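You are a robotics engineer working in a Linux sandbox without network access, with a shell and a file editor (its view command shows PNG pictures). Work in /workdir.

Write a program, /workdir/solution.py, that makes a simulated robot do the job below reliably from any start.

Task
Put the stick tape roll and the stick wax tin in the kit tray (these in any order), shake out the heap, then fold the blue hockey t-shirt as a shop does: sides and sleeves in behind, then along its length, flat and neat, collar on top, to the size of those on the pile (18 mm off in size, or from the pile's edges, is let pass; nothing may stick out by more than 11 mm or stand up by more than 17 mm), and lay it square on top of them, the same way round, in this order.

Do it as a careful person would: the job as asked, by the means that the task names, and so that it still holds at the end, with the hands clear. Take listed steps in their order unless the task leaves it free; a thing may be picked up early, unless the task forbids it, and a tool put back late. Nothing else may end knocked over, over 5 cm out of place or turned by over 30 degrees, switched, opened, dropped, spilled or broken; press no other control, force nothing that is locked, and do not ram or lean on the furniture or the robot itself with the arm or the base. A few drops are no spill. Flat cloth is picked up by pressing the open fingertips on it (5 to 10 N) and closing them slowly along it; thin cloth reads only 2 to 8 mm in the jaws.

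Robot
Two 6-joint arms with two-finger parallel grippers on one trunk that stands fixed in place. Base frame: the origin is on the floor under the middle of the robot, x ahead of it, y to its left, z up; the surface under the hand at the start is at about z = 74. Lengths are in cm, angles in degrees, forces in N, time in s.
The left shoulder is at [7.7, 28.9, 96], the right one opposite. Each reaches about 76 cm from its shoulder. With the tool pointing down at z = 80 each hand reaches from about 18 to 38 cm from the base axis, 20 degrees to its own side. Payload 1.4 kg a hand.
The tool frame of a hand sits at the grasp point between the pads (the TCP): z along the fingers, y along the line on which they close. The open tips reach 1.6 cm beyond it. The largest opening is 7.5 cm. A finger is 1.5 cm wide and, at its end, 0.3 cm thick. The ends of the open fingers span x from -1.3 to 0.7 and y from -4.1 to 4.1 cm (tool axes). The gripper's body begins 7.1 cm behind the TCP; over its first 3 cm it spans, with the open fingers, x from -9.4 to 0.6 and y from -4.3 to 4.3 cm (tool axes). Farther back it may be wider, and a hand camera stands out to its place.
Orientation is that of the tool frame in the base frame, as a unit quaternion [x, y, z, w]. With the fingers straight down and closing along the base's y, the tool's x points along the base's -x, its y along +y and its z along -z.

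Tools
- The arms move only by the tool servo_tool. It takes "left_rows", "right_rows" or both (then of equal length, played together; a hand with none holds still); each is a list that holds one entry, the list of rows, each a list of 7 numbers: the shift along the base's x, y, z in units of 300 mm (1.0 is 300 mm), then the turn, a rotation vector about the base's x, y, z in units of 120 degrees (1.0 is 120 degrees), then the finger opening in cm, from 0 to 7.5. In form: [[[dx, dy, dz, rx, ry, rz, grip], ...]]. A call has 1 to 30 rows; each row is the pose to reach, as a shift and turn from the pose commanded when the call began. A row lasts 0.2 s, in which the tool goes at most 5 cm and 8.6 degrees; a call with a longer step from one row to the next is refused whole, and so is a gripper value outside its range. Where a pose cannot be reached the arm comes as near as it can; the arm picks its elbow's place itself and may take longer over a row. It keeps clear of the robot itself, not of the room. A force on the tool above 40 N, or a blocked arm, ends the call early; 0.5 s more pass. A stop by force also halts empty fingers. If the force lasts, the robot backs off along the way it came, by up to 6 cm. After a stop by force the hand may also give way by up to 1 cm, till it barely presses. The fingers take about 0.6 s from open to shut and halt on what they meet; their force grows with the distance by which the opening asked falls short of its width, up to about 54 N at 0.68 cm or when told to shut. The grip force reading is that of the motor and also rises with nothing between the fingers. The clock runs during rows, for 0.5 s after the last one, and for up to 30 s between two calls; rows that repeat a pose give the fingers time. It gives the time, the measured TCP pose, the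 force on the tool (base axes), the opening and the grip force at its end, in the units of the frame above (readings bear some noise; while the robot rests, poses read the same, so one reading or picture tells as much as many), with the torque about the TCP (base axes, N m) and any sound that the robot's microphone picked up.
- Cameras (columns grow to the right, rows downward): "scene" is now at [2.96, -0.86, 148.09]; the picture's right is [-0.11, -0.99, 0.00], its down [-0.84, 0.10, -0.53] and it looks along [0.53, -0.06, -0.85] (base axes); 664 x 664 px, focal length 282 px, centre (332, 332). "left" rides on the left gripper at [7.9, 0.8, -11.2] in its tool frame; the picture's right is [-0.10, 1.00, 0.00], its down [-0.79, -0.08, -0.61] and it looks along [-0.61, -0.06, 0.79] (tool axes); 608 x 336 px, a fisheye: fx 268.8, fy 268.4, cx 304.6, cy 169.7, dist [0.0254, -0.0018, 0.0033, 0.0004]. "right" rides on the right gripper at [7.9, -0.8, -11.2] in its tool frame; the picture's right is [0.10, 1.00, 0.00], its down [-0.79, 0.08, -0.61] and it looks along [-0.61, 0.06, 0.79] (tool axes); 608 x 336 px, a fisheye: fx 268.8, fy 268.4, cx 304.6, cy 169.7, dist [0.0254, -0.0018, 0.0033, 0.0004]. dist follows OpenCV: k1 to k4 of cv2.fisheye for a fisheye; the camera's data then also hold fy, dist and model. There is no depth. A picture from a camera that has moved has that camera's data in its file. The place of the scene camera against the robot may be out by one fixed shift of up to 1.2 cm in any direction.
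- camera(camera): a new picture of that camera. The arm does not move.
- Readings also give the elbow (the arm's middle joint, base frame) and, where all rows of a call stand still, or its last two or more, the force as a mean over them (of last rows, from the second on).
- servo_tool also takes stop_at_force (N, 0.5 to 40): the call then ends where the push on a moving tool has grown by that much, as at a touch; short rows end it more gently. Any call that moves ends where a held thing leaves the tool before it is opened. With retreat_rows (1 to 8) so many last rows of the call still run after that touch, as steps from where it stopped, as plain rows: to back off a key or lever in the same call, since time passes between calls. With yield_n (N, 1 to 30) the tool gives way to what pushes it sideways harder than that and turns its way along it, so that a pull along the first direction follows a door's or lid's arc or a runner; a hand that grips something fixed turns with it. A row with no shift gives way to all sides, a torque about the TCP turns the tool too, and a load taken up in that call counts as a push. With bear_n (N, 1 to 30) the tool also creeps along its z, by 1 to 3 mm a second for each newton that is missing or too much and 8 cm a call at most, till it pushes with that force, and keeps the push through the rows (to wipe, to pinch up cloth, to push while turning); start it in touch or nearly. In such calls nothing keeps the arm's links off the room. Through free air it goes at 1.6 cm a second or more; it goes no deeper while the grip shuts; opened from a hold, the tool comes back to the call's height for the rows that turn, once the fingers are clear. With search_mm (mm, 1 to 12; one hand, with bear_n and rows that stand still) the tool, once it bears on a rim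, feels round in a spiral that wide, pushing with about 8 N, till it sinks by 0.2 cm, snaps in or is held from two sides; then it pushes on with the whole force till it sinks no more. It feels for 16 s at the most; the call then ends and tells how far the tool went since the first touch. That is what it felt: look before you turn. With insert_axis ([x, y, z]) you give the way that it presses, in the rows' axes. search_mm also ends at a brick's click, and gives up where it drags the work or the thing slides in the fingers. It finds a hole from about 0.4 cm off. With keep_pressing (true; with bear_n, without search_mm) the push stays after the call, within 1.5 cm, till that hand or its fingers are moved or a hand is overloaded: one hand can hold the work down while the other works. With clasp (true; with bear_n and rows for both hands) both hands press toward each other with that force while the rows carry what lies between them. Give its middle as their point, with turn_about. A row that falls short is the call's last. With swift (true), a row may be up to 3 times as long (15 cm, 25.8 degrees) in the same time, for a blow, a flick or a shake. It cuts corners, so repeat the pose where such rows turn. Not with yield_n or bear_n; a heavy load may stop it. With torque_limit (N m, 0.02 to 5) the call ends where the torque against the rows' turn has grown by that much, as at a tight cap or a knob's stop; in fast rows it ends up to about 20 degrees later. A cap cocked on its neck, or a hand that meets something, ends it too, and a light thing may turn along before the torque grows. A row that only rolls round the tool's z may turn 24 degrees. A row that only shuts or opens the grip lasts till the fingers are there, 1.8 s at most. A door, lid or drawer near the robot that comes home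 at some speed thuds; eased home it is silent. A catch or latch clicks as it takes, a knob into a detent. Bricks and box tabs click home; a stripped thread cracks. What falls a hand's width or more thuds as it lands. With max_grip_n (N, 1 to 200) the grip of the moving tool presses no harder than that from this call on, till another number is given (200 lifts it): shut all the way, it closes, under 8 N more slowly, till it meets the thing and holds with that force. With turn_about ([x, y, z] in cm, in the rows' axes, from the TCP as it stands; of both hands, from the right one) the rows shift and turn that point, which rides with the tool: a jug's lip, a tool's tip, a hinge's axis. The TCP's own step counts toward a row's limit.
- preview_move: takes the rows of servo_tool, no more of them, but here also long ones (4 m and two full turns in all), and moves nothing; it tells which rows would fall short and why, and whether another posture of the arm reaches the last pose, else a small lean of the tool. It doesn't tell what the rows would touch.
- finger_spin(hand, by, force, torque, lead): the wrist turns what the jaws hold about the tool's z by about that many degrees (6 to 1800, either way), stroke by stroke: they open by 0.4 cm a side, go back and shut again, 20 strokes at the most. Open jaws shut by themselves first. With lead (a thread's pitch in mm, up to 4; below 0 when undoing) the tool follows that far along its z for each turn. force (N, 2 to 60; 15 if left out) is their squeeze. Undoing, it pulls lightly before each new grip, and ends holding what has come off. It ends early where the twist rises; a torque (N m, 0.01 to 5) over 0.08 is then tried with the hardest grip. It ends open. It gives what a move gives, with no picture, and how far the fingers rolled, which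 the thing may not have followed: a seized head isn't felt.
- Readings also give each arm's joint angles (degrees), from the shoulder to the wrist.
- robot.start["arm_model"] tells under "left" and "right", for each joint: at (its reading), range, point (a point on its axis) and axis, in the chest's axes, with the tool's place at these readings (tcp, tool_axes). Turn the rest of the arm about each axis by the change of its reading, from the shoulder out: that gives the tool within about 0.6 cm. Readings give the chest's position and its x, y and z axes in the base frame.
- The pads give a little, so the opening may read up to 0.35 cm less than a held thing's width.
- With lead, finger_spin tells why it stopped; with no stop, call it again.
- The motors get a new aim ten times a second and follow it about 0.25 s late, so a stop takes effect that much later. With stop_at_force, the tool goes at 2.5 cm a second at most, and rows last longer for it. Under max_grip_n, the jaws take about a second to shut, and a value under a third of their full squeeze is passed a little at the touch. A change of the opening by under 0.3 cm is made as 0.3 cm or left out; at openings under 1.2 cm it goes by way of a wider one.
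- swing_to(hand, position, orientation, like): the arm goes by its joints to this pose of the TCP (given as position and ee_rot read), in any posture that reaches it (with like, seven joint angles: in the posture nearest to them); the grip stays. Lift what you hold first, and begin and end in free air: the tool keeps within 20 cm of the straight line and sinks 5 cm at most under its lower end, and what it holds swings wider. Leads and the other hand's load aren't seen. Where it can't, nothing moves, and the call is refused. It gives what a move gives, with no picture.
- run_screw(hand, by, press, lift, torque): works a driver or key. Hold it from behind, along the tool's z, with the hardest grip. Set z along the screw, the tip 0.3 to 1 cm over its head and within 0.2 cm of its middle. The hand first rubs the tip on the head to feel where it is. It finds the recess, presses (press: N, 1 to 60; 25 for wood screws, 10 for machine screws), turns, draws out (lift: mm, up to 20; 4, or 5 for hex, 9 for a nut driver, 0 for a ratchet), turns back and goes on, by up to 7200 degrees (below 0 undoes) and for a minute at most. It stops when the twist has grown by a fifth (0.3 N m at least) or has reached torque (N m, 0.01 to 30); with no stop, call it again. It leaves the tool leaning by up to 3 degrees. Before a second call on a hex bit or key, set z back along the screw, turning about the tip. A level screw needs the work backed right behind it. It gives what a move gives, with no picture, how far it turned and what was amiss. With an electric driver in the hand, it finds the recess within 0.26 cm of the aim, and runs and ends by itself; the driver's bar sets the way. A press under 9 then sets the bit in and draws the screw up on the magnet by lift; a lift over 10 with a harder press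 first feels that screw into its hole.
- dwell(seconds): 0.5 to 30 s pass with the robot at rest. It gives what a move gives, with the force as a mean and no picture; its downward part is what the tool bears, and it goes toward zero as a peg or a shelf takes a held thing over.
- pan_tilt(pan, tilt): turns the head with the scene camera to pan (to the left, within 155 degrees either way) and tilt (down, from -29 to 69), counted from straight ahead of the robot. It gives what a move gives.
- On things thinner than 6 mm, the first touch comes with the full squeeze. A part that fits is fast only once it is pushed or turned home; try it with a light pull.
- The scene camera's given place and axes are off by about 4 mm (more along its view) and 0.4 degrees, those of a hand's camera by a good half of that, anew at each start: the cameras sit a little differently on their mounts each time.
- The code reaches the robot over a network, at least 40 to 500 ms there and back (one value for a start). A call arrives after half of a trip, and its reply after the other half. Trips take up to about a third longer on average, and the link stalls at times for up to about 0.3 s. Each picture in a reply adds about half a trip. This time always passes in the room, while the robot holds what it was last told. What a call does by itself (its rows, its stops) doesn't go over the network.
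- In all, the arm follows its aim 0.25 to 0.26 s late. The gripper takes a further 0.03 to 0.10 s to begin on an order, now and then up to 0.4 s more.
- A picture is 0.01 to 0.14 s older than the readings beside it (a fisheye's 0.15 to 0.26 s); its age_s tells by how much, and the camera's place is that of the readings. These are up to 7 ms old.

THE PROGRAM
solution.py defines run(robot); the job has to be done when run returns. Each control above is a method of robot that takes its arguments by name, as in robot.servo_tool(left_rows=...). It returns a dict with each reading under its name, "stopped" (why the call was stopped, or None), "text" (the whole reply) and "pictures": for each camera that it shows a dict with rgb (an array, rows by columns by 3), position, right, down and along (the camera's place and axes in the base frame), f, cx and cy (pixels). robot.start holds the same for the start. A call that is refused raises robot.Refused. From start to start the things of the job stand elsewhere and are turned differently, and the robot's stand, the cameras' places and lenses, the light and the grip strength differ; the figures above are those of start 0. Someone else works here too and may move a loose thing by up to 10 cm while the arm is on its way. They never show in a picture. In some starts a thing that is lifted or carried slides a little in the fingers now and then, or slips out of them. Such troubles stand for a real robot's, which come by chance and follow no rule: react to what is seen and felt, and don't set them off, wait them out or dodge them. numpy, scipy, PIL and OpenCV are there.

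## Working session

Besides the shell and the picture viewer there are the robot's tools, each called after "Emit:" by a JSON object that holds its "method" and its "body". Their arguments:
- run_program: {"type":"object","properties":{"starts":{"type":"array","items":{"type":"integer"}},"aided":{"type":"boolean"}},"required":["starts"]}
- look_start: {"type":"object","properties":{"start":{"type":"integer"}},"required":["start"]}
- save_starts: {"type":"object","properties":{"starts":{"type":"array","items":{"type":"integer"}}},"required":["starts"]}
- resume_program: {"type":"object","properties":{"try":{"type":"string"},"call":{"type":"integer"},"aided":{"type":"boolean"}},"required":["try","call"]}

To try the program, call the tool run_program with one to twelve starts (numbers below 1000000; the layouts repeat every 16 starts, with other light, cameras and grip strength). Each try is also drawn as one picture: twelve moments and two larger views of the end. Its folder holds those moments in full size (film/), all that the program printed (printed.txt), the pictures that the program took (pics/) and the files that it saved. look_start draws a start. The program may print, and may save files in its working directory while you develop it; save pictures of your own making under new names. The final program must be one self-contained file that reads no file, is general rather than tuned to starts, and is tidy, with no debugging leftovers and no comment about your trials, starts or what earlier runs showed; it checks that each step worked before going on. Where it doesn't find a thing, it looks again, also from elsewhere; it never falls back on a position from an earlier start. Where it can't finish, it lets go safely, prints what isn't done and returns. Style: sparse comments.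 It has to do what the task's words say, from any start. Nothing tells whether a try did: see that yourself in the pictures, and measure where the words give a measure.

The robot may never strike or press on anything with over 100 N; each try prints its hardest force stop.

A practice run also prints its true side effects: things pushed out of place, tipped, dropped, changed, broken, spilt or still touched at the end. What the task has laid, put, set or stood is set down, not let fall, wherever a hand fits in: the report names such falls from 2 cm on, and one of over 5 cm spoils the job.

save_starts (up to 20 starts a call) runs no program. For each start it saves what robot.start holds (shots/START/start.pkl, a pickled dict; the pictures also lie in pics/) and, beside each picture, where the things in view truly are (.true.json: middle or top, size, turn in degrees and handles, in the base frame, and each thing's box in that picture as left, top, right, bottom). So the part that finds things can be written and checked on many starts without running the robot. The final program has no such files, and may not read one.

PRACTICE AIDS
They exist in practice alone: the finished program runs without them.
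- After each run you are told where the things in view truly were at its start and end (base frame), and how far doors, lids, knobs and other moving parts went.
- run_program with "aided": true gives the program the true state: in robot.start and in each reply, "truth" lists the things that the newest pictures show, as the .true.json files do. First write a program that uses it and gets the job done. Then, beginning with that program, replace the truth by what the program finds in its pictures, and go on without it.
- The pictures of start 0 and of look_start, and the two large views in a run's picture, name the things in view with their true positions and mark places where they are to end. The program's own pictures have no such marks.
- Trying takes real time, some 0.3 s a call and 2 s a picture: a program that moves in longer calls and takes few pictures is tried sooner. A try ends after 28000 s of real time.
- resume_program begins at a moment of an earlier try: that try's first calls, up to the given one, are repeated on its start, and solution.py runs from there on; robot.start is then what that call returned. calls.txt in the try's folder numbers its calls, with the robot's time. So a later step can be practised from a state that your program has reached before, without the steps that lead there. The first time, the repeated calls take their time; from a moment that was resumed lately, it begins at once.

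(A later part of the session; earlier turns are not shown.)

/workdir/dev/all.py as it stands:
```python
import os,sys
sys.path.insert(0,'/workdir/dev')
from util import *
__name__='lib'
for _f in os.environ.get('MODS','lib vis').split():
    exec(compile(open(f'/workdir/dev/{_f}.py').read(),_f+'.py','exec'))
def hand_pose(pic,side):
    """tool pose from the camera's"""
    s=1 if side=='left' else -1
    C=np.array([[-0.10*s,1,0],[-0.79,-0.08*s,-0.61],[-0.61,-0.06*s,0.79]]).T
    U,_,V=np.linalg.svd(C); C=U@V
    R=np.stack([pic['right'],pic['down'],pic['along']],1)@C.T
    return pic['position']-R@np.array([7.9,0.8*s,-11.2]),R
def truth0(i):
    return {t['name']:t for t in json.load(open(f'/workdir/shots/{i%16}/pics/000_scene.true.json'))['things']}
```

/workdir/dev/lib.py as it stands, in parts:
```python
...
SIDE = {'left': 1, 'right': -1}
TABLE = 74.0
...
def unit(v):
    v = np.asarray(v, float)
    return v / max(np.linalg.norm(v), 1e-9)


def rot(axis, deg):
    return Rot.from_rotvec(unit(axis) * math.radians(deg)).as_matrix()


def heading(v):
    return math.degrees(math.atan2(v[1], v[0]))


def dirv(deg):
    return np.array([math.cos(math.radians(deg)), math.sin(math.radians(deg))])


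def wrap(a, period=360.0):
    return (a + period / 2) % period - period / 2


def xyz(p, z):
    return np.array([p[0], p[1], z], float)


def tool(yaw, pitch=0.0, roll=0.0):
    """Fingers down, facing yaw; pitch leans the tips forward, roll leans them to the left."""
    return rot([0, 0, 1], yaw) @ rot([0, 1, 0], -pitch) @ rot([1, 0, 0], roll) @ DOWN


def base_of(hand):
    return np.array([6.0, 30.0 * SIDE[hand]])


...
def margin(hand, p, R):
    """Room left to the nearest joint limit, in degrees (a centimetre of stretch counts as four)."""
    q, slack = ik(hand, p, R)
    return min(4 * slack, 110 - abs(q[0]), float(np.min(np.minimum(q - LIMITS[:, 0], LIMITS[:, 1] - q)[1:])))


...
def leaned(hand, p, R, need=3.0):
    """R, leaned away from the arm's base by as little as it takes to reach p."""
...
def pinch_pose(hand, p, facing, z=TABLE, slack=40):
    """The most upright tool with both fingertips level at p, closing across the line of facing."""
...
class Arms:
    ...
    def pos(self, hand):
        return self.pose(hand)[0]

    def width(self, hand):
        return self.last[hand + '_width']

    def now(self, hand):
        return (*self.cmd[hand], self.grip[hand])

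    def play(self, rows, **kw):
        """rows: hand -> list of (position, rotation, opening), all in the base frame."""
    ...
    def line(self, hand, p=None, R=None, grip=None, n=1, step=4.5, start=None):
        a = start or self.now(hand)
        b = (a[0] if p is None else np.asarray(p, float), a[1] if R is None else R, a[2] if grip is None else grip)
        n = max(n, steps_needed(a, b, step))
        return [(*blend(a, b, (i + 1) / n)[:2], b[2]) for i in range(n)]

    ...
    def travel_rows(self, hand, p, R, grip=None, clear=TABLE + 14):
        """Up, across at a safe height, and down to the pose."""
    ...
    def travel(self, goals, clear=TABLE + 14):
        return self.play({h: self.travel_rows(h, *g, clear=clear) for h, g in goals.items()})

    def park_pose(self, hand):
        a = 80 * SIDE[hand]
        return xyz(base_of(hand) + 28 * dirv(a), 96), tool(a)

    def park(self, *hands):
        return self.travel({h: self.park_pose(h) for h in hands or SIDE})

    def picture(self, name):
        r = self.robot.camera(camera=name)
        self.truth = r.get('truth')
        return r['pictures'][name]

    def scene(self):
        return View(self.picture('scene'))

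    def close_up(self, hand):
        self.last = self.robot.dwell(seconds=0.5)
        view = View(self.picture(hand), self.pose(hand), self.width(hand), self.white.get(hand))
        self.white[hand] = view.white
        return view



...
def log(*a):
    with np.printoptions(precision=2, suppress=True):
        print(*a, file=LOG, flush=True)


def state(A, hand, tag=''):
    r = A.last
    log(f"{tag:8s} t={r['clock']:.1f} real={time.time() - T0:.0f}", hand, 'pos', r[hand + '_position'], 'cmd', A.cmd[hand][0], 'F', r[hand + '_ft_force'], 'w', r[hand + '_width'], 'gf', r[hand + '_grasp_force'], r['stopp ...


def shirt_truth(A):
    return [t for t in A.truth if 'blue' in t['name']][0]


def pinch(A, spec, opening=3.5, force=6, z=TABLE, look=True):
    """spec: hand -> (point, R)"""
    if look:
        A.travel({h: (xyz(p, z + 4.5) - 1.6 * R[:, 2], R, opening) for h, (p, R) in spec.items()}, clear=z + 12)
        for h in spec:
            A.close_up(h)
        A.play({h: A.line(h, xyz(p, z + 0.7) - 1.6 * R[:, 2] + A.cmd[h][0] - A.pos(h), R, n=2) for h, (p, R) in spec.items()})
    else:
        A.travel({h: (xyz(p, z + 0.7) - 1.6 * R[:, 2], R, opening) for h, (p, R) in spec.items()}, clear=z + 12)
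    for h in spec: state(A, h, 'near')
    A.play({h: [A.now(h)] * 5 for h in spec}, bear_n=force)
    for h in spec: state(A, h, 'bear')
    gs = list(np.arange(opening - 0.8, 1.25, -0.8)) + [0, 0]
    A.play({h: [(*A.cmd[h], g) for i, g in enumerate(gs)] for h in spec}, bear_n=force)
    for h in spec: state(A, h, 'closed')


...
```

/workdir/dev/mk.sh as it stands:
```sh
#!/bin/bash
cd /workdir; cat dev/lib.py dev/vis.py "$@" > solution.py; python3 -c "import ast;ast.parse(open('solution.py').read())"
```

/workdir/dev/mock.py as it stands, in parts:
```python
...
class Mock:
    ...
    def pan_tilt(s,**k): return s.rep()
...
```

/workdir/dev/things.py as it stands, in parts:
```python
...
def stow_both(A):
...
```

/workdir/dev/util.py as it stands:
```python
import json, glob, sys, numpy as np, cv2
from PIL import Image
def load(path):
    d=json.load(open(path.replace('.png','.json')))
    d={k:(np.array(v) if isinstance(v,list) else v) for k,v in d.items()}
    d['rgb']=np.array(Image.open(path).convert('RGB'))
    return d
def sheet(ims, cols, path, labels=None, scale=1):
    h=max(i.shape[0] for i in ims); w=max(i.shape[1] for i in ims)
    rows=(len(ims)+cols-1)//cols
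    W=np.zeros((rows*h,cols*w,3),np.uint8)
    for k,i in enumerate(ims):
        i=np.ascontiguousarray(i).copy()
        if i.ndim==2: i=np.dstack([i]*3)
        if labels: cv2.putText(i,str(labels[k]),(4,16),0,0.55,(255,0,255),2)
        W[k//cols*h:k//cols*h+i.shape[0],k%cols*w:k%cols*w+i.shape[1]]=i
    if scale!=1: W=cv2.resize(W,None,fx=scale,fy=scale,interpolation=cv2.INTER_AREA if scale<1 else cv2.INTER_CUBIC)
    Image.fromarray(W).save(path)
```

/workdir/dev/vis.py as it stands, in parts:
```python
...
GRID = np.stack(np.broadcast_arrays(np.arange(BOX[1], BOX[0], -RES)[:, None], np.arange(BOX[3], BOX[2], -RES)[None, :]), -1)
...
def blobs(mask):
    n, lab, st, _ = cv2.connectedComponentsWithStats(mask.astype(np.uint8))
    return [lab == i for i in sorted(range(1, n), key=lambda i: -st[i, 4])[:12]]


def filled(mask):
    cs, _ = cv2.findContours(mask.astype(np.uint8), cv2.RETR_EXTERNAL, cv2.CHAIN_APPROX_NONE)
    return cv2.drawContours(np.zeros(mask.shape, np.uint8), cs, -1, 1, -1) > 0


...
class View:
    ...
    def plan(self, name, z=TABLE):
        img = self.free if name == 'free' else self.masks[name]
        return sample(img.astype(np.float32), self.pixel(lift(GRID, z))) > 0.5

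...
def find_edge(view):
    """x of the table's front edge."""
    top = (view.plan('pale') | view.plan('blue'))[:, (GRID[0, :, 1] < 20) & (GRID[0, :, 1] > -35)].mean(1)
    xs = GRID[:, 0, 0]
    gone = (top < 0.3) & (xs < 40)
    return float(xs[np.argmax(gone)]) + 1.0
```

View /workdir/v/a.png

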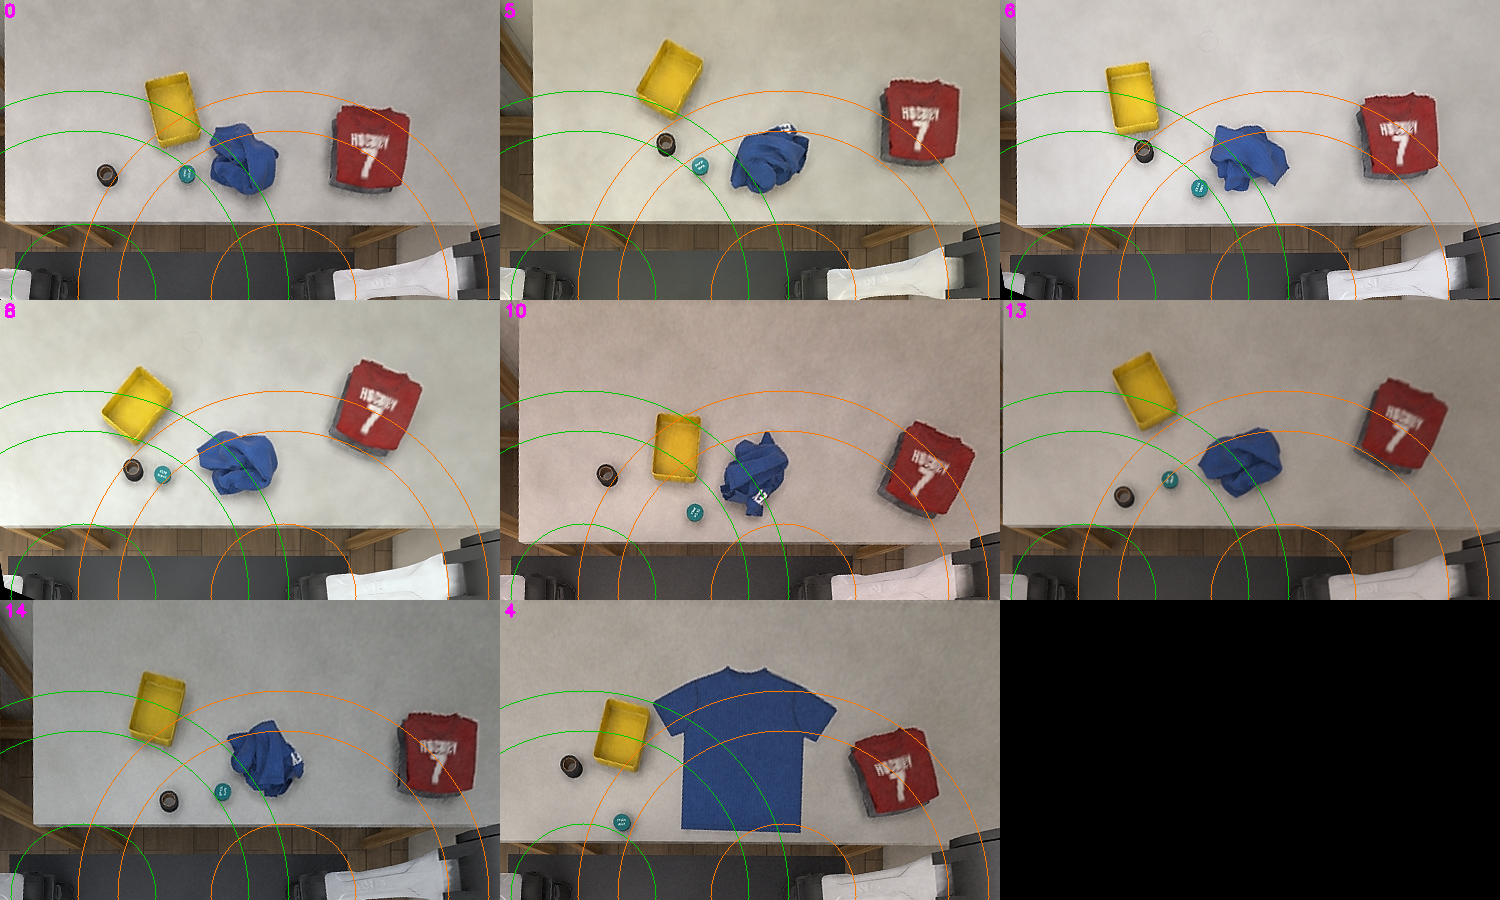

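```bash
cd /workdir; python3 - <<'E'
import sys; sys.path.insert(0,'/workdir/dev')
from all import *
for i in [1,2,3,4,7,9,11,12,15]:
    t=truth0(i)['blue hockey t-shirt']; oc=np.array(t['own_corners'])[:,:2]; print(i,((oc[0]+oc[1])/2).round(1),t['neck'][:2])
E
cat > dev/moves.py <<'E'


# ---------------------------------------------------------------- moving cloth

TIP = 1.6


def tip_of(A, hand):
    p, R = A.cmd[hand]
    return p + TIP * R[:, 2]


def facing(hand, p, off=0.0):
    return tool(heading(np.asarray(p)[:2] - base_of(hand)) + off)


def tip_pose(hand, tip, R, need=5.0):
    """The tool with its fingertips at tip, leaned away from the arm's base by as little as it takes."""
    v = unit(np.asarray(tip)[:2] - base_of(hand))
    best = (-1e9, None)
    for a in np.arange(0, 100, 1.5):
        R2 = rot([v[1], -v[0], 0], a) @ R
        p = tip - TIP * R2[:, 2]
        m = margin(hand, p, R2)
        if m >= need:
            return p, R2
        best = max(best, (m, (p, R2)), key=lambda b: b[0])
    return best[1]


def yaw_of(R):
    """The heading that the tool would face if it were stood upright."""
    axis = np.cross(R[:, 2], [0, 0, -1.0])
    up = rot(axis, math.degrees(math.acos(np.clip(-R[2, 2], -1, 1)))) @ R if np.linalg.norm(axis) > 1e-6 else R
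    return heading(-up[:2, 0])


def trace(A, hand, tips, yaw=None, pitch=0.0):
    """Rows that take the fingertips through tips while the tool turns evenly to yaw and gives up its lean."""
    R0 = A.cmd[hand][1]
    y0 = yaw_of(R0)
    if yaw is None:
        yaw = y0
    radial = heading(np.asarray(tips[-1])[:2] - base_of(hand))
    here = heading(A.cmd[hand][0][:2] - base_of(hand))
    turn = radial + wrap(yaw - radial) - here - wrap(y0 - here)
    lean0 = Rot.from_matrix(R0 @ tool(y0).T).as_rotvec()
    rows = []
    for i, tip in enumerate(tips):
        t = (i + 1) / len(tips)
        R = Rot.from_rotvec(lean0 * (1 - t)).as_matrix() @ tool(y0 + turn * t, pitch * t)
        rows.append((*tip_pose(hand, np.asarray(tip, float), R), A.grip[hand]))
    return rows


def straight(a, b, n):
    return [np.asarray(a) + (np.asarray(b) - np.asarray(a)) * (i + 1) / n for i in range(n)]


def through(points, step=4.0, n=None):
    """Evenly spaced points along a polyline, without its first."""
    points = np.array(points, float)
    s = np.r_[0, np.cumsum(np.linalg.norm(np.diff(points, axis=0), axis=1))]
    n = n or max(1, math.ceil(s[-1] / step))
    return list(np.stack([np.interp(np.arange(1, n + 1) / n * s[-1], s, c) for c in points.T], 1))


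def glide(A, paths, step=4.0, **kw):
    """paths: hand -> (way points of the fingertips, heading of the tool at the end)."""
    n = max(len(through([tip_of(A, h)] + list(p), step)) for h, (p, _) in paths.items())
    return A.play({h: trace(A, h, through([tip_of(A, h)] + list(p), n=n), yaw) for h, (p, yaw) in paths.items()}, **kw)


def arch(a, b, height, n=12):
    ts = np.arange(1, n + 1) / n
    return [a + (b - a) * (0.5 * t + 0.25 * (1 - math.cos(math.pi * t))) + [0, 0, height * math.sin(math.pi * t)] for t in ts]


def shake(A, hands, depth=9.0):
    A.play({h: [(A.cmd[h][0] - [0, 0, depth * k], A.cmd[h][1], 0) for k in (1, 1, 0, 0, 1, 1, 0, 0, 0, 0)] for h in hands}, swift=True)


def pinch(A, spec, opening=3.5, force=6, z=TABLE):
    """spec: hand -> (point, R)"""
    A.travel({h: (xyz(p, z + 0.7) - TIP * R[:, 2], R, opening) for h, (p, R) in spec.items()}, clear=z + 10)
    for h in spec: state(A, h, 'near')
    A.play({h: [A.now(h)] * 6 for h in spec}, bear_n=force)
    for h in spec: state(A, h, 'bear')
    gs = list(np.arange(opening - 0.6, 1.25, -0.6)) + [0, 0, 0]
    A.play({h: [(A.cmd[h][0] + [0, 0, 0.01 * (-1) ** i], A.cmd[h][1], g) for i, g in enumerate(gs)] for h in spec}, bear_n=force)
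    for h in spec: state(A, h, 'closed')


def release(A, hands, opening=2.5, away=(0, 0, 0)):
    A.play({h: [(*A.cmd[h], opening)] for h in hands})
    rows = {}
    for h in hands:
        p, R = A.cmd[h]
        p = p + [0, 0, 7] + np.array(away)
        rows[h] = A.line(h, p, leaned(h, p, R), n=3)
    A.play(rows)
E
python3 - <<'E'
import re
s=open('/workdir/dev/lib.py').read()
s=s[:s.index('def pinch(A, spec')].rstrip()+'\n'
open('/workdir/dev/lib.py','w').write(s)
E
cat > dev/e5.py <<'E'

import os
START = int(os.getcwd().split('start')[-1].split('_')[0])
NAMES = ['hemR', 'hemL', 'slvL', 'slvR', 'neck']


def corners(A):
    sh = shirt_truth(A)
    return np.array(sh['own_corners'] + [sh['neck']])


def held(A, tag=''):
    V = A.scene()
    sh = shirt_truth(A)
    pts = corners(A)
    for h in SIDE:
        if A.grip[h] == 0:
            d = np.linalg.norm(pts - A.pos(h), axis=1)
            log('  HELD', tag, h, 'w', A.width(h), NAMES[d.argmin()], d.min().round(1))
    log('  PTS', tag, pts.round(0).astype(int).tolist(), 'open', sh['lies_open'], 'top', sh['top_z'])
    return V


def grab(A, spots, opening=4.0, z=TABLE):
    spec = {}
    for h, (p, f) in spots.items():
        pp = pinch_pose(h, p, f, slack=90)
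        log('grab', h, p, f, pp)
        spec[h] = (p, tool(pp[1], pp[2]))
    pinch(A, spec, opening=opening, z=z)


def radial(h, p):
    return heading(np.asarray(p)[:2] - base_of(h))


def stretch(A, x, yc, z, start, most, dz=0):
    pts = {h: np.array([x, yc + s * start / 2, z - s * dz / 2]) for h, s in SIDE.items()}
    glide(A, {h: ([xyz(0.5 * (tip_of(A, h) + p), 0.25 * tip_of(A, h)[2] + 0.75 * p[2]), p], radial(h, p)) for h, p in pts.items()})
    shake(A, SIDE)
    for h in SIDE: state(A, h, 'slack')
    glide(A, {h: ([np.array([x, yc + s * most / 2, z - s * dz / 2])], None) for h, s in SIDE.items()}, step=1.0, stop_at_force=9)
    for h in SIDE: state(A, h, 'taut')
    L = np.linalg.norm(tip_of(A, 'left') - tip_of(A, 'right'))
    log('TAUT', L, A.last['stopped'])
    return tip_of(A, 'left')[1] - tip_of(A, 'right')[1] - 2.0


def heap(A):
    E = A.edge
    V = A.scene()
    pile_y = GRID[blobs(V.plan('red', TABLE + 4))[0]][:, 1].max()
    pts = GRID[blobs(V.plan('blue', TABLE + 2))[0]]
    h = 'right'
    if START % 2 == 0:
        c = pts.mean(0)
        p = pts[np.argmax(np.linalg.norm(pts - c, axis=1) - 2 * np.maximum(np.linalg.norm(pts - base_of(h), axis=1) - 50, 0))]
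        d = unit(p - c)
        grab(A, {h: (p - 2.5 * d, heading(d))}, opening=5, z=TABLE + 1)
    else:
        grab(A, {h: (pts.mean(0), radial(h, pts.mean(0)))}, opening=5, z=TABLE + 1.5)
    for it in range(3):
        s = SIDE[h]
        o = 'left' if h == 'right' else 'right'
        top = np.array([E + 11, -s * 3.0 - 3, 136])
        t = tip_of(A, h)
        A.play({h: trace(A, h, through([t, xyz(0.5 * (t + top), 112), top]), radial(h, top)), o: A.travel_rows(o, *A.park_pose(o))})
        shake(A, [h])
        held(A, 'hang')
        low = 94 if it == 0 else 100
        end = np.array([E + 10, s * 40.0 - 2, low])
        glide(A, {h: ([xyz(0.3 * top + 0.7 * end, low + 4), end], radial(h, end))})
        V = held(A, 'streak')
        pts = GRID[blobs(V.plan('blue', TABLE + 0.5))[0]]
        pts = pts[(pts[:, 0] > E) & (s * (pts[:, 1] - end[1]) < -8)]
        tail = pts[np.argmax(np.linalg.norm(pts - end[:2], axis=1))]
        d = unit(tail - pts[np.linalg.norm(pts - tail, axis=1) < 6].mean(0))
        log('tail', tail, d)
        grab(A, {o: (tail - 2.2 * d, heading(-d))}, opening=4.5)
        if it < 2:
            A.play({h: [(*A.cmd[h], 5.0)]})
            h = o
    yc = float(np.clip(pile_y + 25, -26, -16))
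    L = stretch(A, 48, yc, 120, 44, 64)
    held(A, 'both')
    glide(A, {h: ([np.array([64, yc + s * L / 2, 114])], None) for h, s in SIDE.items()})
    glide(A, {h: ([np.array([E + 4, yc + s * L / 2, 81]), np.array([E - 4, yc + s * L / 2, 77])], 0) for h, s in SIDE.items()})
    held(A, 'diag')
    pts = corners(A)
    d = {h: np.linalg.norm(pts[:2] - A.pos(h), axis=1) for h in SIDE}
    hh = min(SIDE, key=lambda h: d[h].min())
    k = int(d[hh].argmin())
    if d[hh][k] > 7:
        return log('no hem corner held')
    if hh == 'right':
        release(A, ['left'], 4)
        t = tip_of(A, 'right')
        glide(A, {'right': ([t + [4, 10, 8], np.array([E + 7, yc + 6, 82]), np.array([E + 7, yc + 14, 75])], 30)})
        release(A, ['right'], 4)
        A.park()
        held(A, 'swapped')
        pts = corners(A)
        grab(A, {'left': (pts[k, :2] + [0, -1.5], -90)})
        glide(A, {'left': ([np.array([E + 4, yc + 22, 80])], None)})
    else:
        release(A, ['right'], 4)
    A.park('right')
    V = held(A, 'pick B')
    B = corners(A)[3 - k, :2]
    m = GRID[blobs(V.plan('blue', TABLE + 0.5))[0]]
    d = unit(B - m[np.linalg.norm(m - B, axis=1) < 6].mean(0))
    grab(A, {'right': (B - 2.0 * d, heading(d))})
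    yc = float(np.clip(pile_y + 28, -24, -14))
    L = stretch(A, 52, yc, 127, 26, 44, dz=6)
    held(A, 'side')
    glide(A, {h: ([np.array([67, yc + s * L / 2, 126 - 3 * s])], None) for h, s in SIDE.items()})
    glide(A, {'left': ([np.array([E + 2, yc + L / 2, 84]), np.array([E - 5, yc + L / 2, 79])], 0),
              'right': ([np.array([E - 1, yc - L / 2, 89]), np.array([E - 6, yc - L / 2, 87])], 0)})
    held(A, 'laid')


FLAT = {1: ((31, 22), 1.5, 0.8, 0), 2: ((31, 22), 3, 0.8, 2), 3: ((29.5, 19.5), 1, 1.0, 1), 11: ((33.5, 23.5), 3, 0.8, 3),
        15: ((31, 22), 0, 1.2, 1), 18: ((33.5, 23.5), 1.5, 1.2, 0)}
PSI = {2: 17, 4: 17, 11: 0, 12: 24, 9: 2, 7: -18, 1: 27, 15: 12, 3: 5}


def flat(A):
    cuff, delta, high, var = FLAT[START]
    oc = corners(A)[:, :2]
    hem = (oc[0] + oc[1]) / 2
    u = unit(oc[4] - hem); v = np.array([-u[1], u[0]])
    P = lambda a, b: hem + u * a + v * b
    yaw = heading(u)
    h = 'right'
    for s in (-1, 1):
        p = P(cuff[0], s * cuff[1])
        grab(A, {h: (p, yaw + s * 10)}, opening=3.5)
        t = tip_of(A, h)
        q = xyz(P(cuff[0] + delta, s * (21.0 - cuff[1])), t[2] + 1.2)
        A.play({h: trace(A, h, arch(t, q, high * (cuff[1] - 10.5)), 2 * yaw - yaw_of(A.cmd[h][1]))})
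        state(A, h, 'end')
        release(A, [h])
    A.park()
    held(A, 'sides')
    for s in (-1, 1):
        c = corners(A)[(s + 1) // 2, :2]
        if s * (c - hem) @ v > 9:
            grab(A, {h: (c + 1.5 * u - s * v, yaw)}, opening=3.5)
            t = tip_of(A, h)
            A.play({h: trace(A, h, arch(t, xyz(P(1.2, s * 3.5), t[2] + 1), 0.4 * abs((c - hem) @ v - s * 3.5), 8))})
            release(A, [h])
            A.park()
            held(A, 'corner')
    E = A.edge
    if var == 2:
        spec = {g: (P(1.5, s * 7.5), tool(yaw - s * 50, 10 if g == 'left' else 0)) for g, s in SIDE.items()}
        pinch(A, spec, opening=4)
        offs = {'left': 7.0, 'right': -7.0}
    else:
        pinch(A, {h: (P(1.0 if var < 3 else 2.0, 0), tool(yaw + 90 if var < 3 else yaw))}, opening=4 if var < 3 else 7.5)
        offs = {h: 0.0}
    back = 0
    if var:
        glide(A, {g: ([xyz(P(5, b), TABLE + 12), xyz(P(3, b), TABLE + 26)], None) for g, b in offs.items()})
        held(A, 'lifted')
        back = 48.4 - (corners(A)[4, :2] - hem) @ u
        log('back', back)
    mid = 24.3 - back
    angles = np.radians(np.arange(100 if var else 170, -1, -10))
    rows = {}
    for g, b in offs.items():
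        tips = [xyz(P(mid + 23.0 * math.cos(a), b), TABLE + 2 + 20 * math.sin(a)) for a in angles]
        rows[g] = trace(A, g, tips)
    A.play(rows)
    for g in offs: state(A, g, 'folded')
    release(A, list(offs))
    A.park()
    V = held(A, 'packet')
    pc = GRID[filled(blobs(V.plan('red', TABLE + 4))[0])].mean(0)
    psi = PSI[START % 16]
    pts = GRID[blobs(V.plan('blue', TABLE + 1))[0]]
    a, b = (pts - hem) @ u, (pts - hem) @ v
    bc = np.median(b); a0 = a[np.abs(b - bc) < 3].min()
    p = P(a0 + 1.0, bc)
    pinch(A, {h: (p, tool(yaw + 90))}, opening=5, z=TABLE + 0.5)
    glide(A, {h: ([xyz(p + 3 * u, TABLE + 12), xyz(p + 10 * u, TABLE + 24), xyz(p + 10 * u, TABLE + 32)], None)})
    held(A, 'up'); A.picture('right')
    pu = dirv(psi)
    glide(A, {h: ([xyz(base_of(h) + 36 * dirv(-25), TABLE + 32)], psi - 90)}, step=1.5)
    glide(A, {h: ([xyz(pc + 14 * pu, TABLE + 31)], None)}, step=3)
    held(A, 'over')
    glide(A, {h: ([xyz(pc + 2 * pu, TABLE + 17), xyz(pc - 10.5 * pu, TABLE + 6)], None)}, step=2.5)
    state(A, h, 'laid')
    release(A, [h], 3.5, xyz(-3 * pu, 0))
    A.close_up(h)
    A.park()
    held(A, 'end')


def run(robot):
    A = Arms(robot)
    A.park()
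    A.last = robot.pan_tilt(pan=-18, tilt=55)
    A.edge = find_edge(A.scene())
    log('stowed', stow_both(A))
    state(A, 'left', 'things')
    A.scene()
    try:
        (flat if shirt_truth(A)['lies_open'] > 0.9 else heap)(A)
    except Exception:
        import traceback
        log(traceback.format_exc())
E
dev/mk.sh dev/moves.py dev/things.py dev/e5.py; NOTHINGS=1 python3 dev/mock.py 1 2 3 11 15 18 0 5 10 2>&1 | cut -c1-170 | awk 'NR%2==1 || /start|time/' | head -90; grep -A6 Traceback /tmp/mock/*/log.txt | head -40
```

```text
1 [ 26.4 -29. ] [74.8, -29.4]
2 [ 22.8 -18.4] [71.2, -18.3]
3 [ 28.4 -21.8] [76.7, -22.7]
4 [ 26.2 -18.6] [74.6, -19.9]
7 [ 25.6 -12.4] [73.9, -14.7]
9 [ 25.8 -15.7] [74.1, -19.0]
11 [ 25.2 -21. ] [73.5, -22.5]
12 [ 26.2 -16.5] [74.6, -18.5]
15 [ 19.6 -32.6] [68.0, -34.4]
start 1
  time 119
start 2
  time 125
start 3
  time 123
start 11
  time 117
start 15
  t=39 right row 0/1 margin 24.1 p [ 20.7 -36.1  77.3] q [-18.   8. 151.  21.  90. -16.] dq 0.0
  t=52 right row 7/8 margin 22.4 p [ 21.  -29.1  77.3] q [  2.   7. 153.  20.  90.   4.] dq 7.0
  t=55 right row 0/3 margin 24.4 p [ 21.  -29.1  79.6] q [  2.   1. 151.  28.  90.   4.] dq 8.0
  t=59 right row 29/30 margin 21.2 p [ 20.7 -32.6  84. ] q [  7. -19. 154.  46.  90. -81.] dq 3.0
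  t=66 right row 1/3 margin 14.1 p [ 20.7 -32.6  78.9] q [  7.  -7. 161.  26.  90. -81.] dq 10.0
  t=67 right row 0/6 margin 11.8 p [ 20.7 -32.6  76.3] q [  7.   1. 163.  15.  90. -81.] dq 0.0
  t=67 right row 2/6 margin 11.8 p [ 20.7 -32.6  76.3] q [  7.   1. 163.  15.  90. -81.] dq 0.0
  t=67 right row 4/6 margin 11.8 p [ 20.7 -32.6  76.3] q [  7.   1. 163.  15.  90. -81.] dq 0.0
  t=69 right row 0/7 margin 11.8 p [ 20.7 -32.6  76.3] q [  7.   1. 163.  15.  90. -81.] dq 0.0
  t=69 right row 2/7 margin 11.8 p [ 20.7 -32.6  76.3] q [  7.   1. 163.  15.  90. -81.] dq 0.0
  t=69 right row 4/7 margin 11.8 p [ 20.7 -32.6  76.3] q [  7.   1. 163.  15.  90. -81.] dq 0.0
  t=69 right row 6/7 margin 11.8 p [ 20.7 -32.6  76.3] q [  7.   1. 163.  15.  90. -81.] dq 0.0
  t=71 right row 1/8 margin 24.7 p [ 23.1 -32.7  83.3] q [  6. -12. 150.  41.  90. -82.] dq 12.0
  t=86 right row 28/30 margin 23.1 p [ 20.3 -32.4  85. ] q [  7. -21. 152.  49.  90. -75.] dq 3.0
  t=93 right row 0/3 margin 17.1 p [ 20.  -31.8  81.9] q [ 10. -17. 158.  39.  90. -77.] dq 9.0
  t=93 right row 2/3 margin 11.0 p [ 20.  -31.8  76.8] q [ 10.  -2. 164.  18.  90. -77.] dq 11.0
  t=94 right row 1/6 margin 11.0 p [ 20.  -31.8  76.8] q [ 10.  -2. 164.  18.  90. -77.] dq 0.0
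  t=94 right row 3/6 margin 11.0 p [ 20.  -31.8  76.8] q [ 10.  -2. 164.  18.  90. -77.] dq 0.0
  t=94 right row 5/6 margin 11.0 p [ 20.  -31.8  76.8] q [ 10.  -2. 164.  18.  90. -77.] dq 0.0
  t=96 right row 1/9 margin 11.0 p [ 20.  -31.8  76.8] q [ 10.  -2. 164.  18.  90. -77.] dq 0.0
  t=96 right row 3/9 margin 11.0 p [ 20.  -31.8  76.8] q [ 10.  -2. 164.  18.  90. -77.] dq 0.0
  t=96 right row 5/9 margin 11.0 p [ 20.  -31.8  76.8] q [ 10.  -2. 164.  18.  90. -77.] dq 0.0
  t=96 right row 7/9 margin 11.0 p [ 20.  -31.8  76.8] q [ 10.  -2. 164.  18.  90. -77.] dq 0.0
  t=98 right row 0/10 margin 16.8 p [ 21.  -31.8  80.4] q [ 10. -10. 158.  32.  90. -78.] dq 14.0
  time 117
start 18
  time 124
start 0
  time 93
start 5
  time 22
start 10
  time 23
/tmp/mock/x_start10/log.txt:Traceback (most recent call last):
/tmp/mock/x_start10/log.txt-  File "/workdir/solution.py", line 954, in run
/tmp/mock/x_start10/log.txt-    (flat if shirt_truth(A)['lies_open'] > 0.9 else heap)(A)
/tmp/mock/x_start10/log.txt-    ~~~~~~~~~~~~~~~~~~~~~~~~~~~~~~~~~~~~~~~~~~~~~~~~~~~~~^^^
/tmp/mock/x_start10/log.txt-  File "/workdir/solution.py", line 824, in heap
/tmp/mock/x_start10/log.txt-    grab(A, {o: (tail - 2.2 * d, heading(-d))}, opening=4.5)
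/tmp/mock/x_start10/log.txt-    ~~~~^^^^^^^^^^^^^^^^^^^^^^^^^^^^^^^^^^^^^^^^^^^^^^^^^^^^
--
/tmp/mock/x_start5/log.txt:Traceback (most recent call last):
/tmp/mock/x_start5/log.txt-  File "/workdir/solution.py", line 954, in run
/tmp/mock/x_start5/log.txt-    (flat if shirt_truth(A)['lies_open'] > 0.9 else heap)(A)
/tmp/mock/x_start5/log.txt-    ~~~~~~~~~~~~~~~~~~~~~~~~~~~~~~~~~~~~~~~~~~~~~~~~~~~~~^^^
/tmp/mock/x_start5/log.txt-  File "/workdir/solution.py", line 824, in heap
/tmp/mock/x_start5/log.txt-    grab(A, {o: (tail - 2.2 * d, heading(-d))}, opening=4.5)
/tmp/mock/x_start5/log.txt-    ~~~~^^^^^^^^^^^^^^^^^^^^^^^^^^^^^^^^^^^^^^^^^^^^^^^^^^^^
```

Emit:
{"method": "run_program", "body": {"starts": [1,2,3,11,15,18,0,5,6,8,10,13], "aided": true}}

```text
start 1: the program ran to its end; ended at 206 s after 96 calls; force stops 0; side effects: none; picture: runs/008_start1/film.png
truly, at the start (base frame, cm): stick tape roll middle [41.0, 16.4, 75.2], turned -103.0 degrees; tray top [61.0, 10.6, 74.4], turned -61.0 degrees; stick wax tin middle [39.8, 4.1, 75.2], turned -100.0 degrees; blue hockey t-shirt middle [52.4, -29.2, 74.2], its own corners (two of the hem, then the upper outer ends) [[26.3, -47.3, 74.2], [26.5, -10.8, 74.3], [65.2, -1.9, 74.3], [64.9, -56.7, 74.3]], the middle of its top edge [74.8, -29.4, 74.2], 100% lying open
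truly, at the end (base frame, cm): stick tape roll middle [64.5, 12.1, 75.6], turned -99.0 degrees; tray top [61.3, 10.9, 74.4], turned -61.0 degrees; stick wax tin middle [57.5, 8.5, 75.6], turned -86.0 degrees; blue hockey t-shirt middle [49.8, -60.6, 77.8], its own corners (two of the hem, then the upper outer ends) [[47.1, -72.4, 81.2], [50.8, -69.1, 82.0], [49.5, -48.2, 74.3], [47.1, -52.4, 75.3]], the middle of its top edge [51.4, -49.8, 74.2], 33% lying open; folded red t-shirt middle [45.4, -72.9, 77.1], turned -63.0 degrees; folded grey t-shirt middle [45.1, -72.6, 75.0], turned -66.0 degrees

start 2: the program ran to its end; ended at 189 s after 94 calls; force stops 0; side effects: none; picture: runs/008_start2/film.png
truly, at the start (base frame, cm): stick tape roll middle [30.1, 26.8, 75.2], turned -71.0 degrees; tray top [46.3, 19.0, 74.4], turned -109.0 degrees; stick wax tin middle [28.3, 17.9, 75.2], turned 87.0 degrees; blue hockey t-shirt middle [48.8, -18.3, 74.2], its own corners (two of the hem, then the upper outer ends) [[22.8, -36.6, 74.2], [22.8, -0.1, 74.2], [61.4, 9.1, 74.3], [61.5, -45.7, 74.3]], the middle of its top edge [71.2, -18.3, 74.2], 100% lying open; kit tray middle [46.3, 19.0, 75.7], turned -109.0 degrees
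truly, at the end (base frame, cm): stick tape roll middle [51.0, 17.5, 75.6], turned -81.0 degrees; tray top [46.3, 19.0, 74.4], turned -109.0 degrees; stick wax tin middle [43.0, 20.5, 75.6], turned 101.0 degrees; blue hockey t-shirt middle [44.6, -19.8, 74.8], its own corners (two of the hem, then the upper outer ends) [[19.9, -25.9, 74.6], [21.8, -19.5, 76.5], [55.2, -13.1, 75.1], [54.2, -24.5, 75.6]], the middle of its top edge [66.7, -18.9, 74.2], 51% lying open; folded red t-shirt middle [44.4, -66.2, 77.1], turned -73.0 degrees; folded grey t-shirt middle [44.3, -65.3, 75.0], turned -75.0 degrees

start 3: the program ran to its end; ended at 190 s after 96 calls; force stops 0; side effects: none; picture: runs/008_start3/film.png
truly, at the start (base frame, cm): stick tape roll middle [32.9, 15.5, 75.2], turned 45.0 degrees; tray top [59.5, 16.4, 74.4], turned -57.0 degrees; stick wax tin middle [42.6, 18.5, 75.2], turned -119.0 degrees; blue hockey t-shirt middle [54.3, -22.3, 74.2], its own corners (two of the hem, then the upper outer ends) [[28.0, -40.1, 74.2], [28.7, -3.6, 74.3], [67.5, 4.9, 74.3], [66.5, -50.0, 74.3]], the middle of its top edge [76.7, -22.7, 74.2], 100% lying open; kit tray middle [59.5, 16.4, 75.7], turned -57.0 degrees
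truly, at the end (base frame, cm): stick tape roll middle [62.1, 18.7, 75.6], turned 107.0 degrees; tray top [59.5, 16.4, 74.4], turned -57.0 degrees; stick wax tin middle [55.8, 14.8, 75.6], turned -120.0 degrees; blue hockey t-shirt middle [52.3, -57.3, 78.3], its own corners (two of the hem, then the upper outer ends) [[50.0, -63.1, 82.6], [56.2, -61.3, 83.5], [44.6, -55.4, 79.3], [58.9, -48.8, 75.9]], the middle of its top edge [51.7, -43.1, 74.2], 28% lying open; folded red t-shirt middle [50.2, -67.1, 77.1], turned -85.0 degrees; folded grey t-shirt middle [50.3, -66.5, 75.0], turned -88.0 degrees

start 11: the program ran to its end; ended at 213 s after 104 calls; force stops 0; side effects: none; picture: runs/008_start11/film.png
truly, at the start (base frame, cm): stick tape roll middle [37.1, 20.5, 75.2], turned 50.0 degrees; tray top [56.3, 17.5, 74.4], turned -108.0 degrees; stick wax tin middle [30.3, 7.7, 75.2], turned 60.0 degrees; blue hockey t-shirt middle [51.1, -21.8, 74.2], its own corners (two of the hem, then the upper outer ends) [[24.6, -39.3, 74.2], [25.7, -2.8, 74.3], [64.6, 5.2, 74.3], [62.9, -49.7, 74.3]], the middle of its top edge [73.5, -22.5, 74.2], 100% lying open
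truly, at the end (base frame, cm): stick tape roll middle [59.1, 16.6, 75.6], turned 56.0 degrees; tray top [56.3, 17.5, 74.4], turned -108.0 degrees; stick wax tin middle [51.7, 18.8, 75.6], turned 90.0 degrees; blue hockey t-shirt middle [45.5, -61.1, 80.6], its own corners (two of the hem, then the upper outer ends) [[56.1, -50.0, 74.2], [42.7, -49.6, 78.9], [45.4, -61.5, 79.9], [50.8, -64.9, 79.8]], the middle of its top edge [55.8, -68.5, 80.9], 22% lying open; folded red t-shirt middle [40.8, -61.0, 77.1], turned -90.0 degrees; folded grey t-shirt middle [40.5, -60.8, 75.0], turned -93.0 degrees

start 15: the program ran to its end; ended at 175 s after 90 calls; force stops 0; side effects: none; picture: runs/008_start15/film.png
truly, at the start (base frame, cm): stick tape roll middle [26.6, -3.1, 75.2], turned -73.0 degrees; tray top [44.8, 10.5, 74.4], turned -86.0 degrees; stick wax tin middle [40.5, -6.0, 75.2], turned -55.0 degrees; blue hockey t-shirt middle [45.6, -33.6, 74.2], its own corners (two of the hem, then the upper outer ends) [[19.0, -50.8, 74.2], [20.3, -14.4, 74.3], [59.3, -6.6, 74.3], [57.3, -61.4, 74.3]], the middle of its top edge [68.0, -34.4, 74.2], 100% lying open; kit tray middle [44.8, 10.5, 75.7], turned -86.0 degrees
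truly, at the end (base frame, cm): stick tape roll middle [48.9, 10.5, 75.6], turned -35.0 degrees; tray top [44.8, 10.5, 74.4], turned -86.0 degrees; stick wax tin middle [40.5, 10.5, 75.6], turned -39.0 degrees; blue hockey t-shirt middle [44.5, -33.1, 75.0], its own corners (two of the hem, then the upper outer ends) [[19.0, -39.9, 75.5], [20.1, -29.1, 76.5], [50.2, -27.3, 75.4], [47.2, -37.7, 76.3]], the middle of its top edge [67.1, -33.6, 74.2], 45% lying open; folded red t-shirt middle [38.1, -81.1, 77.1], turned -78.0 degrees; folded grey t-shirt middle [38.1, -80.1, 75.0], turned -80.0 degrees

start 18: the program ran to its end; ended at 172 s after 90 calls; force stops 0; side effects: none; picture: runs/008_start18/film.png
truly, at the start (base frame, cm): stick tape roll middle [30.1, 26.8, 75.2], turned -71.0 degrees; tray top [46.3, 19.0, 74.4], turned -109.0 degrees; stick wax tin middle [28.3, 17.9, 75.2], turned 87.0 degrees; blue hockey t-shirt middle [48.8, -18.3, 74.2], its own corners (two of the hem, then the upper outer ends) [[22.9, -36.6, 74.2], [22.8, -0.1, 74.2], [61.4, 9.2, 74.3], [61.5, -45.7, 74.3]], the middle of its top edge [71.2, -18.3, 74.2], 100% lying open; kit tray middle [46.3, 19.0, 75.7], turned -109.0 degrees
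truly, at the end (base frame, cm): stick tape roll middle [51.3, 17.5, 75.6], turned -80.0 degrees; tray top [46.3, 19.0, 74.4], turned -109.0 degrees; stick wax tin middle [43.0, 20.5, 75.6], turned 101.0 degrees; blue hockey t-shirt middle [47.9, -52.9, 77.7], its own corners (two of the hem, then the upper outer ends) [[49.2, -65.3, 78.5], [47.6, -66.0, 78.3], [50.1, -47.5, 79.0], [46.9, -43.5, 75.1]], the middle of its top edge [48.3, -35.4, 74.2], 32% lying open; folded red t-shirt middle [44.4, -66.2, 77.1], turned -72.0 degrees; folded grey t-shirt middle [44.3, -65.3, 75.0], turned -75.0 degrees

start 0: the program ran to its end; ended at 113 s after 55 calls; force stops 0; side effects: hk tee is still touched; picture: runs/008_start0/film.png
truly, at the start (base frame, cm): stick tape roll middle [41.2, 23.4, 75.2], turned -72.0 degrees; tray top [59.9, 3.8, 74.4], turned -76.0 degrees; stick wax tin middle [41.3, -0.2, 75.2], turned 177.0 degrees; blue hockey t-shirt middle [45.1, -17.3, 77.2], its own corners (two of the hem, then the upper outer ends) [[42.8, -23.3, 74.1], [45.5, -16.2, 74.1], [55.3, -11.0, 74.1], [50.6, -23.6, 74.1]], the middle of its top edge [56.7, -14.8, 74.3], 18% lying open; kit tray middle [59.9, 3.8, 75.7], turned -76.0 degrees
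truly, at the end (base frame, cm): stick tape roll middle [62.6, 6.7, 75.6], turned -85.0 degrees; tray top [60.0, 4.2, 74.4], turned -76.0 degrees; stick wax tin middle [55.9, 3.5, 75.6], turned -170.0 degrees; blue hockey t-shirt middle [44.3, -42.2, 90.5], its own corners (two of the hem, then the upper outer ends) [[40.4, -43.5, 78.6], [44.4, -35.6, 74.2], [47.2, -42.7, 80.2], [40.4, -45.7, 88.1]], the middle of its top edge [48.8, -50.3, 90.5], 11% lying open; folded red t-shirt middle [48.9, -53.5, 77.1], turned -95.0 degrees; folded grey t-shirt middle [48.6, -53.6, 75.0], turned -97.0 degrees

start 5: the program ran to its end; ended at 298 s after 112 calls; force stops 0; side effects: hk tee is still touched; picture: runs/008_start5/film.png
truly, at the start (base frame, cm): stick tape roll middle [50.2, 4.6, 75.2], turned -80.0 degrees; tray top [68.7, 3.3, 74.4], turned -120.0 degrees; stick wax tin middle [43.4, -5.6, 75.2], turned -56.0 degrees; blue hockey t-shirt middle [45.8, -26.0, 77.0], its own corners (two of the hem, then the upper outer ends) [[38.2, -23.5, 74.2], [44.6, -28.8, 74.5], [44.1, -34.5, 74.1], [40.8, -16.8, 74.1]], the middle of its top edge [55.5, -29.0, 74.9], 18% lying open
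truly, at the end (base frame, cm): stick tape roll middle [50.2, 4.6, 75.2], turned -80.0 degrees; tray top [68.7, 3.3, 74.4], turned -120.0 degrees; stick wax tin middle [43.4, -5.6, 75.2], turned -56.0 degrees; blue hockey t-shirt middle [26.3, -34.0, 78.5], its own corners (two of the hem, then the upper outer ends) [[23.9, -8.6, 78.7], [35.9, -22.4, 74.2], [32.2, -42.6, 74.1], [36.0, -36.3, 74.5]], the middle of its top edge [29.7, -45.3, 76.7], 28% lying open; kit tray middle [68.7, 3.3, 75.7], turned -120.0 degrees

start 6: the program ran to its end; ended at 136 s after 58 calls; force stops 0; side effects: hk tee is still touched; picture: runs/008_start6/film.png
truly, at the start (base frame, cm): stick tape roll middle [49.2, 11.0, 75.2], turned -88.0 degrees; tray top [64.3, 14.0, 74.4], turned -81.0 degrees; stick wax tin middle [37.7, -5.5, 75.2], turned -18.0 degrees; blue hockey t-shirt middle [46.7, -19.1, 77.2], its own corners (two of the hem, then the upper outer ends) [[44.2, -13.2, 74.1], [47.1, -20.2, 74.1], [43.6, -30.7, 74.1], [38.3, -18.3, 74.1]], the middle of its top edge [39.9, -28.9, 74.3], 18% lying open
truly, at the end (base frame, cm): stick tape roll middle [49.2, 11.0, 75.2], turned -88.0 degrees; tray top [64.3, 14.0, 74.4], turned -81.0 degrees; stick wax tin middle [37.7, -5.5, 75.2], turned -18.0 degrees; blue hockey t-shirt middle [43.7, -35.7, 83.3], its own corners (two of the hem, then the upper outer ends) [[50.2, -17.1, 74.2], [44.5, -20.4, 74.3], [36.5, -39.9, 95.0], [38.9, -38.0, 74.2]], the middle of its top edge [36.4, -39.5, 93.5], 19% lying open; folded red t-shirt middle [53.0, -64.3, 77.1], turned -85.0 degrees; folded grey t-shirt middle [53.0, -63.7, 75.0], turned -88.0 degrees

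start 8: the program ran to its end; ended at 213 s after 90 calls; force stops 0; side effects: hk tee is still touched; picture: runs/008_start8/film.png
truly, at the start (base frame, cm): stick tape roll middle [44.0, 14.1, 75.2], turned -113.0 degrees; tray top [62.2, 12.6, 74.4], turned -129.0 degrees; stick wax tin middle [42.2, 5.3, 75.2], turned 72.0 degrees; blue hockey t-shirt middle [46.0, -17.9, 77.2], its own corners (two of the hem, then the upper outer ends) [[47.3, -24.1, 74.1], [45.8, -16.8, 74.1], [51.1, -7.0, 74.1], [54.0, -20.2, 74.1]], the middle of its top edge [54.4, -9.5, 74.3], 18% lying open
truly, at the end (base frame, cm): stick tape roll middle [64.8, 10.0, 75.6], turned -108.0 degrees; tray top [62.2, 12.6, 74.4], turned -129.0 degrees; stick wax tin middle [59.3, 14.5, 75.6], turned 90.0 degrees; blue hockey t-shirt middle [52.3, 4.3, 76.6], its own corners (two of the hem, then the upper outer ends) [[22.9, 5.2, 80.9], [52.1, 7.9, 74.1], [61.3, -2.7, 74.1], [54.6, 12.3, 75.9]], the middle of its top edge [60.5, 4.0, 76.7], 30% lying open; kit tray middle [62.2, 12.6, 75.7], turned -129.0 degrees

start 10: the program ran to its end; ended at 78 s after 40 calls; force stops 0; side effects: hk tee is still touched; picture: runs/008_start10/film.png
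truly, at the start (base frame, cm): stick tape roll middle [42.3, 22.6, 75.2], turned -60.0 degrees; tray top [49.9, 2.0, 74.4], turned -95.0 degrees; stick wax tin middle [31.0, -3.3, 75.2], turned 149.0 degrees; blue hockey t-shirt middle [42.0, -20.6, 77.0], its own corners (two of the hem, then the upper outer ends) [[49.8, -18.4, 74.2], [41.5, -17.7, 74.5], [38.6, -12.7, 74.1], [51.4, -25.4, 74.1]], the middle of its top edge [32.4, -23.6, 74.9], 17% lying open; kit tray middle [49.9, 2.0, 75.7], turned -95.0 degrees
truly, at the end (base frame, cm): stick tape roll middle [53.5, 2.1, 75.6], turned -78.0 degrees; tray top [49.9, 2.0, 74.4], turned -95.0 degrees; stick wax tin middle [45.3, 2.7, 75.6], turned 167.0 degrees; blue hockey t-shirt middle [42.0, -20.7, 76.6], its own corners (two of the hem, then the upper outer ends) [[49.8, -18.4, 74.2], [41.6, -17.5, 74.4], [38.6, -12.7, 74.1], [51.3, -25.4, 74.1]], the middle of its top edge [32.3, -21.9, 75.1], 17% lying open; kit tray middle [49.9, 2.0, 75.7], turned -95.0 degrees

start 13: the program ran to its end; ended at 199 s after 87 calls; force stops 0; side effects: hk tee is still touched; picture: runs/008_start13/film.png
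truly, at the start (base frame, cm): stick tape roll middle [35.9, 17.8, 75.2], turned -77.0 degrees; tray top [66.7, 11.4, 74.4], turned -62.0 degrees; stick wax tin middle [40.8, 4.1, 75.2], turned -14.0 degrees; blue hockey t-shirt middle [46.7, -17.9, 77.2], its own corners (two of the hem, then the upper outer ends) [[50.3, -23.2, 74.1], [46.1, -17.0, 74.1], [47.4, -5.9, 74.1], [55.0, -17.0, 74.1]], the middle of its top edge [51.4, -7.0, 74.3], 18% lying open; kit tray middle [66.7, 11.4, 75.7], turned -62.0 degrees
truly, at the end (base frame, cm): stick tape roll middle [68.4, 14.6, 75.6], turned -10.0 degrees; tray top [66.7, 12.0, 74.4], turned -62.0 degrees; stick wax tin middle [62.1, 10.6, 75.6], turned 2.0 degrees; blue hockey t-shirt middle [52.2, -3.7, 75.8], its own corners (two of the hem, then the upper outer ends) [[42.9, -1.1, 74.2], [23.1, -1.4, 80.0], [51.1, 0.4, 74.1], [70.5, -17.9, 74.1]], the middle of its top edge [68.4, 5.1, 76.0], 45% lying open; folded grey t-shirt middle [57.0, -63.6, 75.0], turned -114.0 degrees; folded red t-shirt middle [57.1, -64.2, 77.1], turned -111.0 degrees
```

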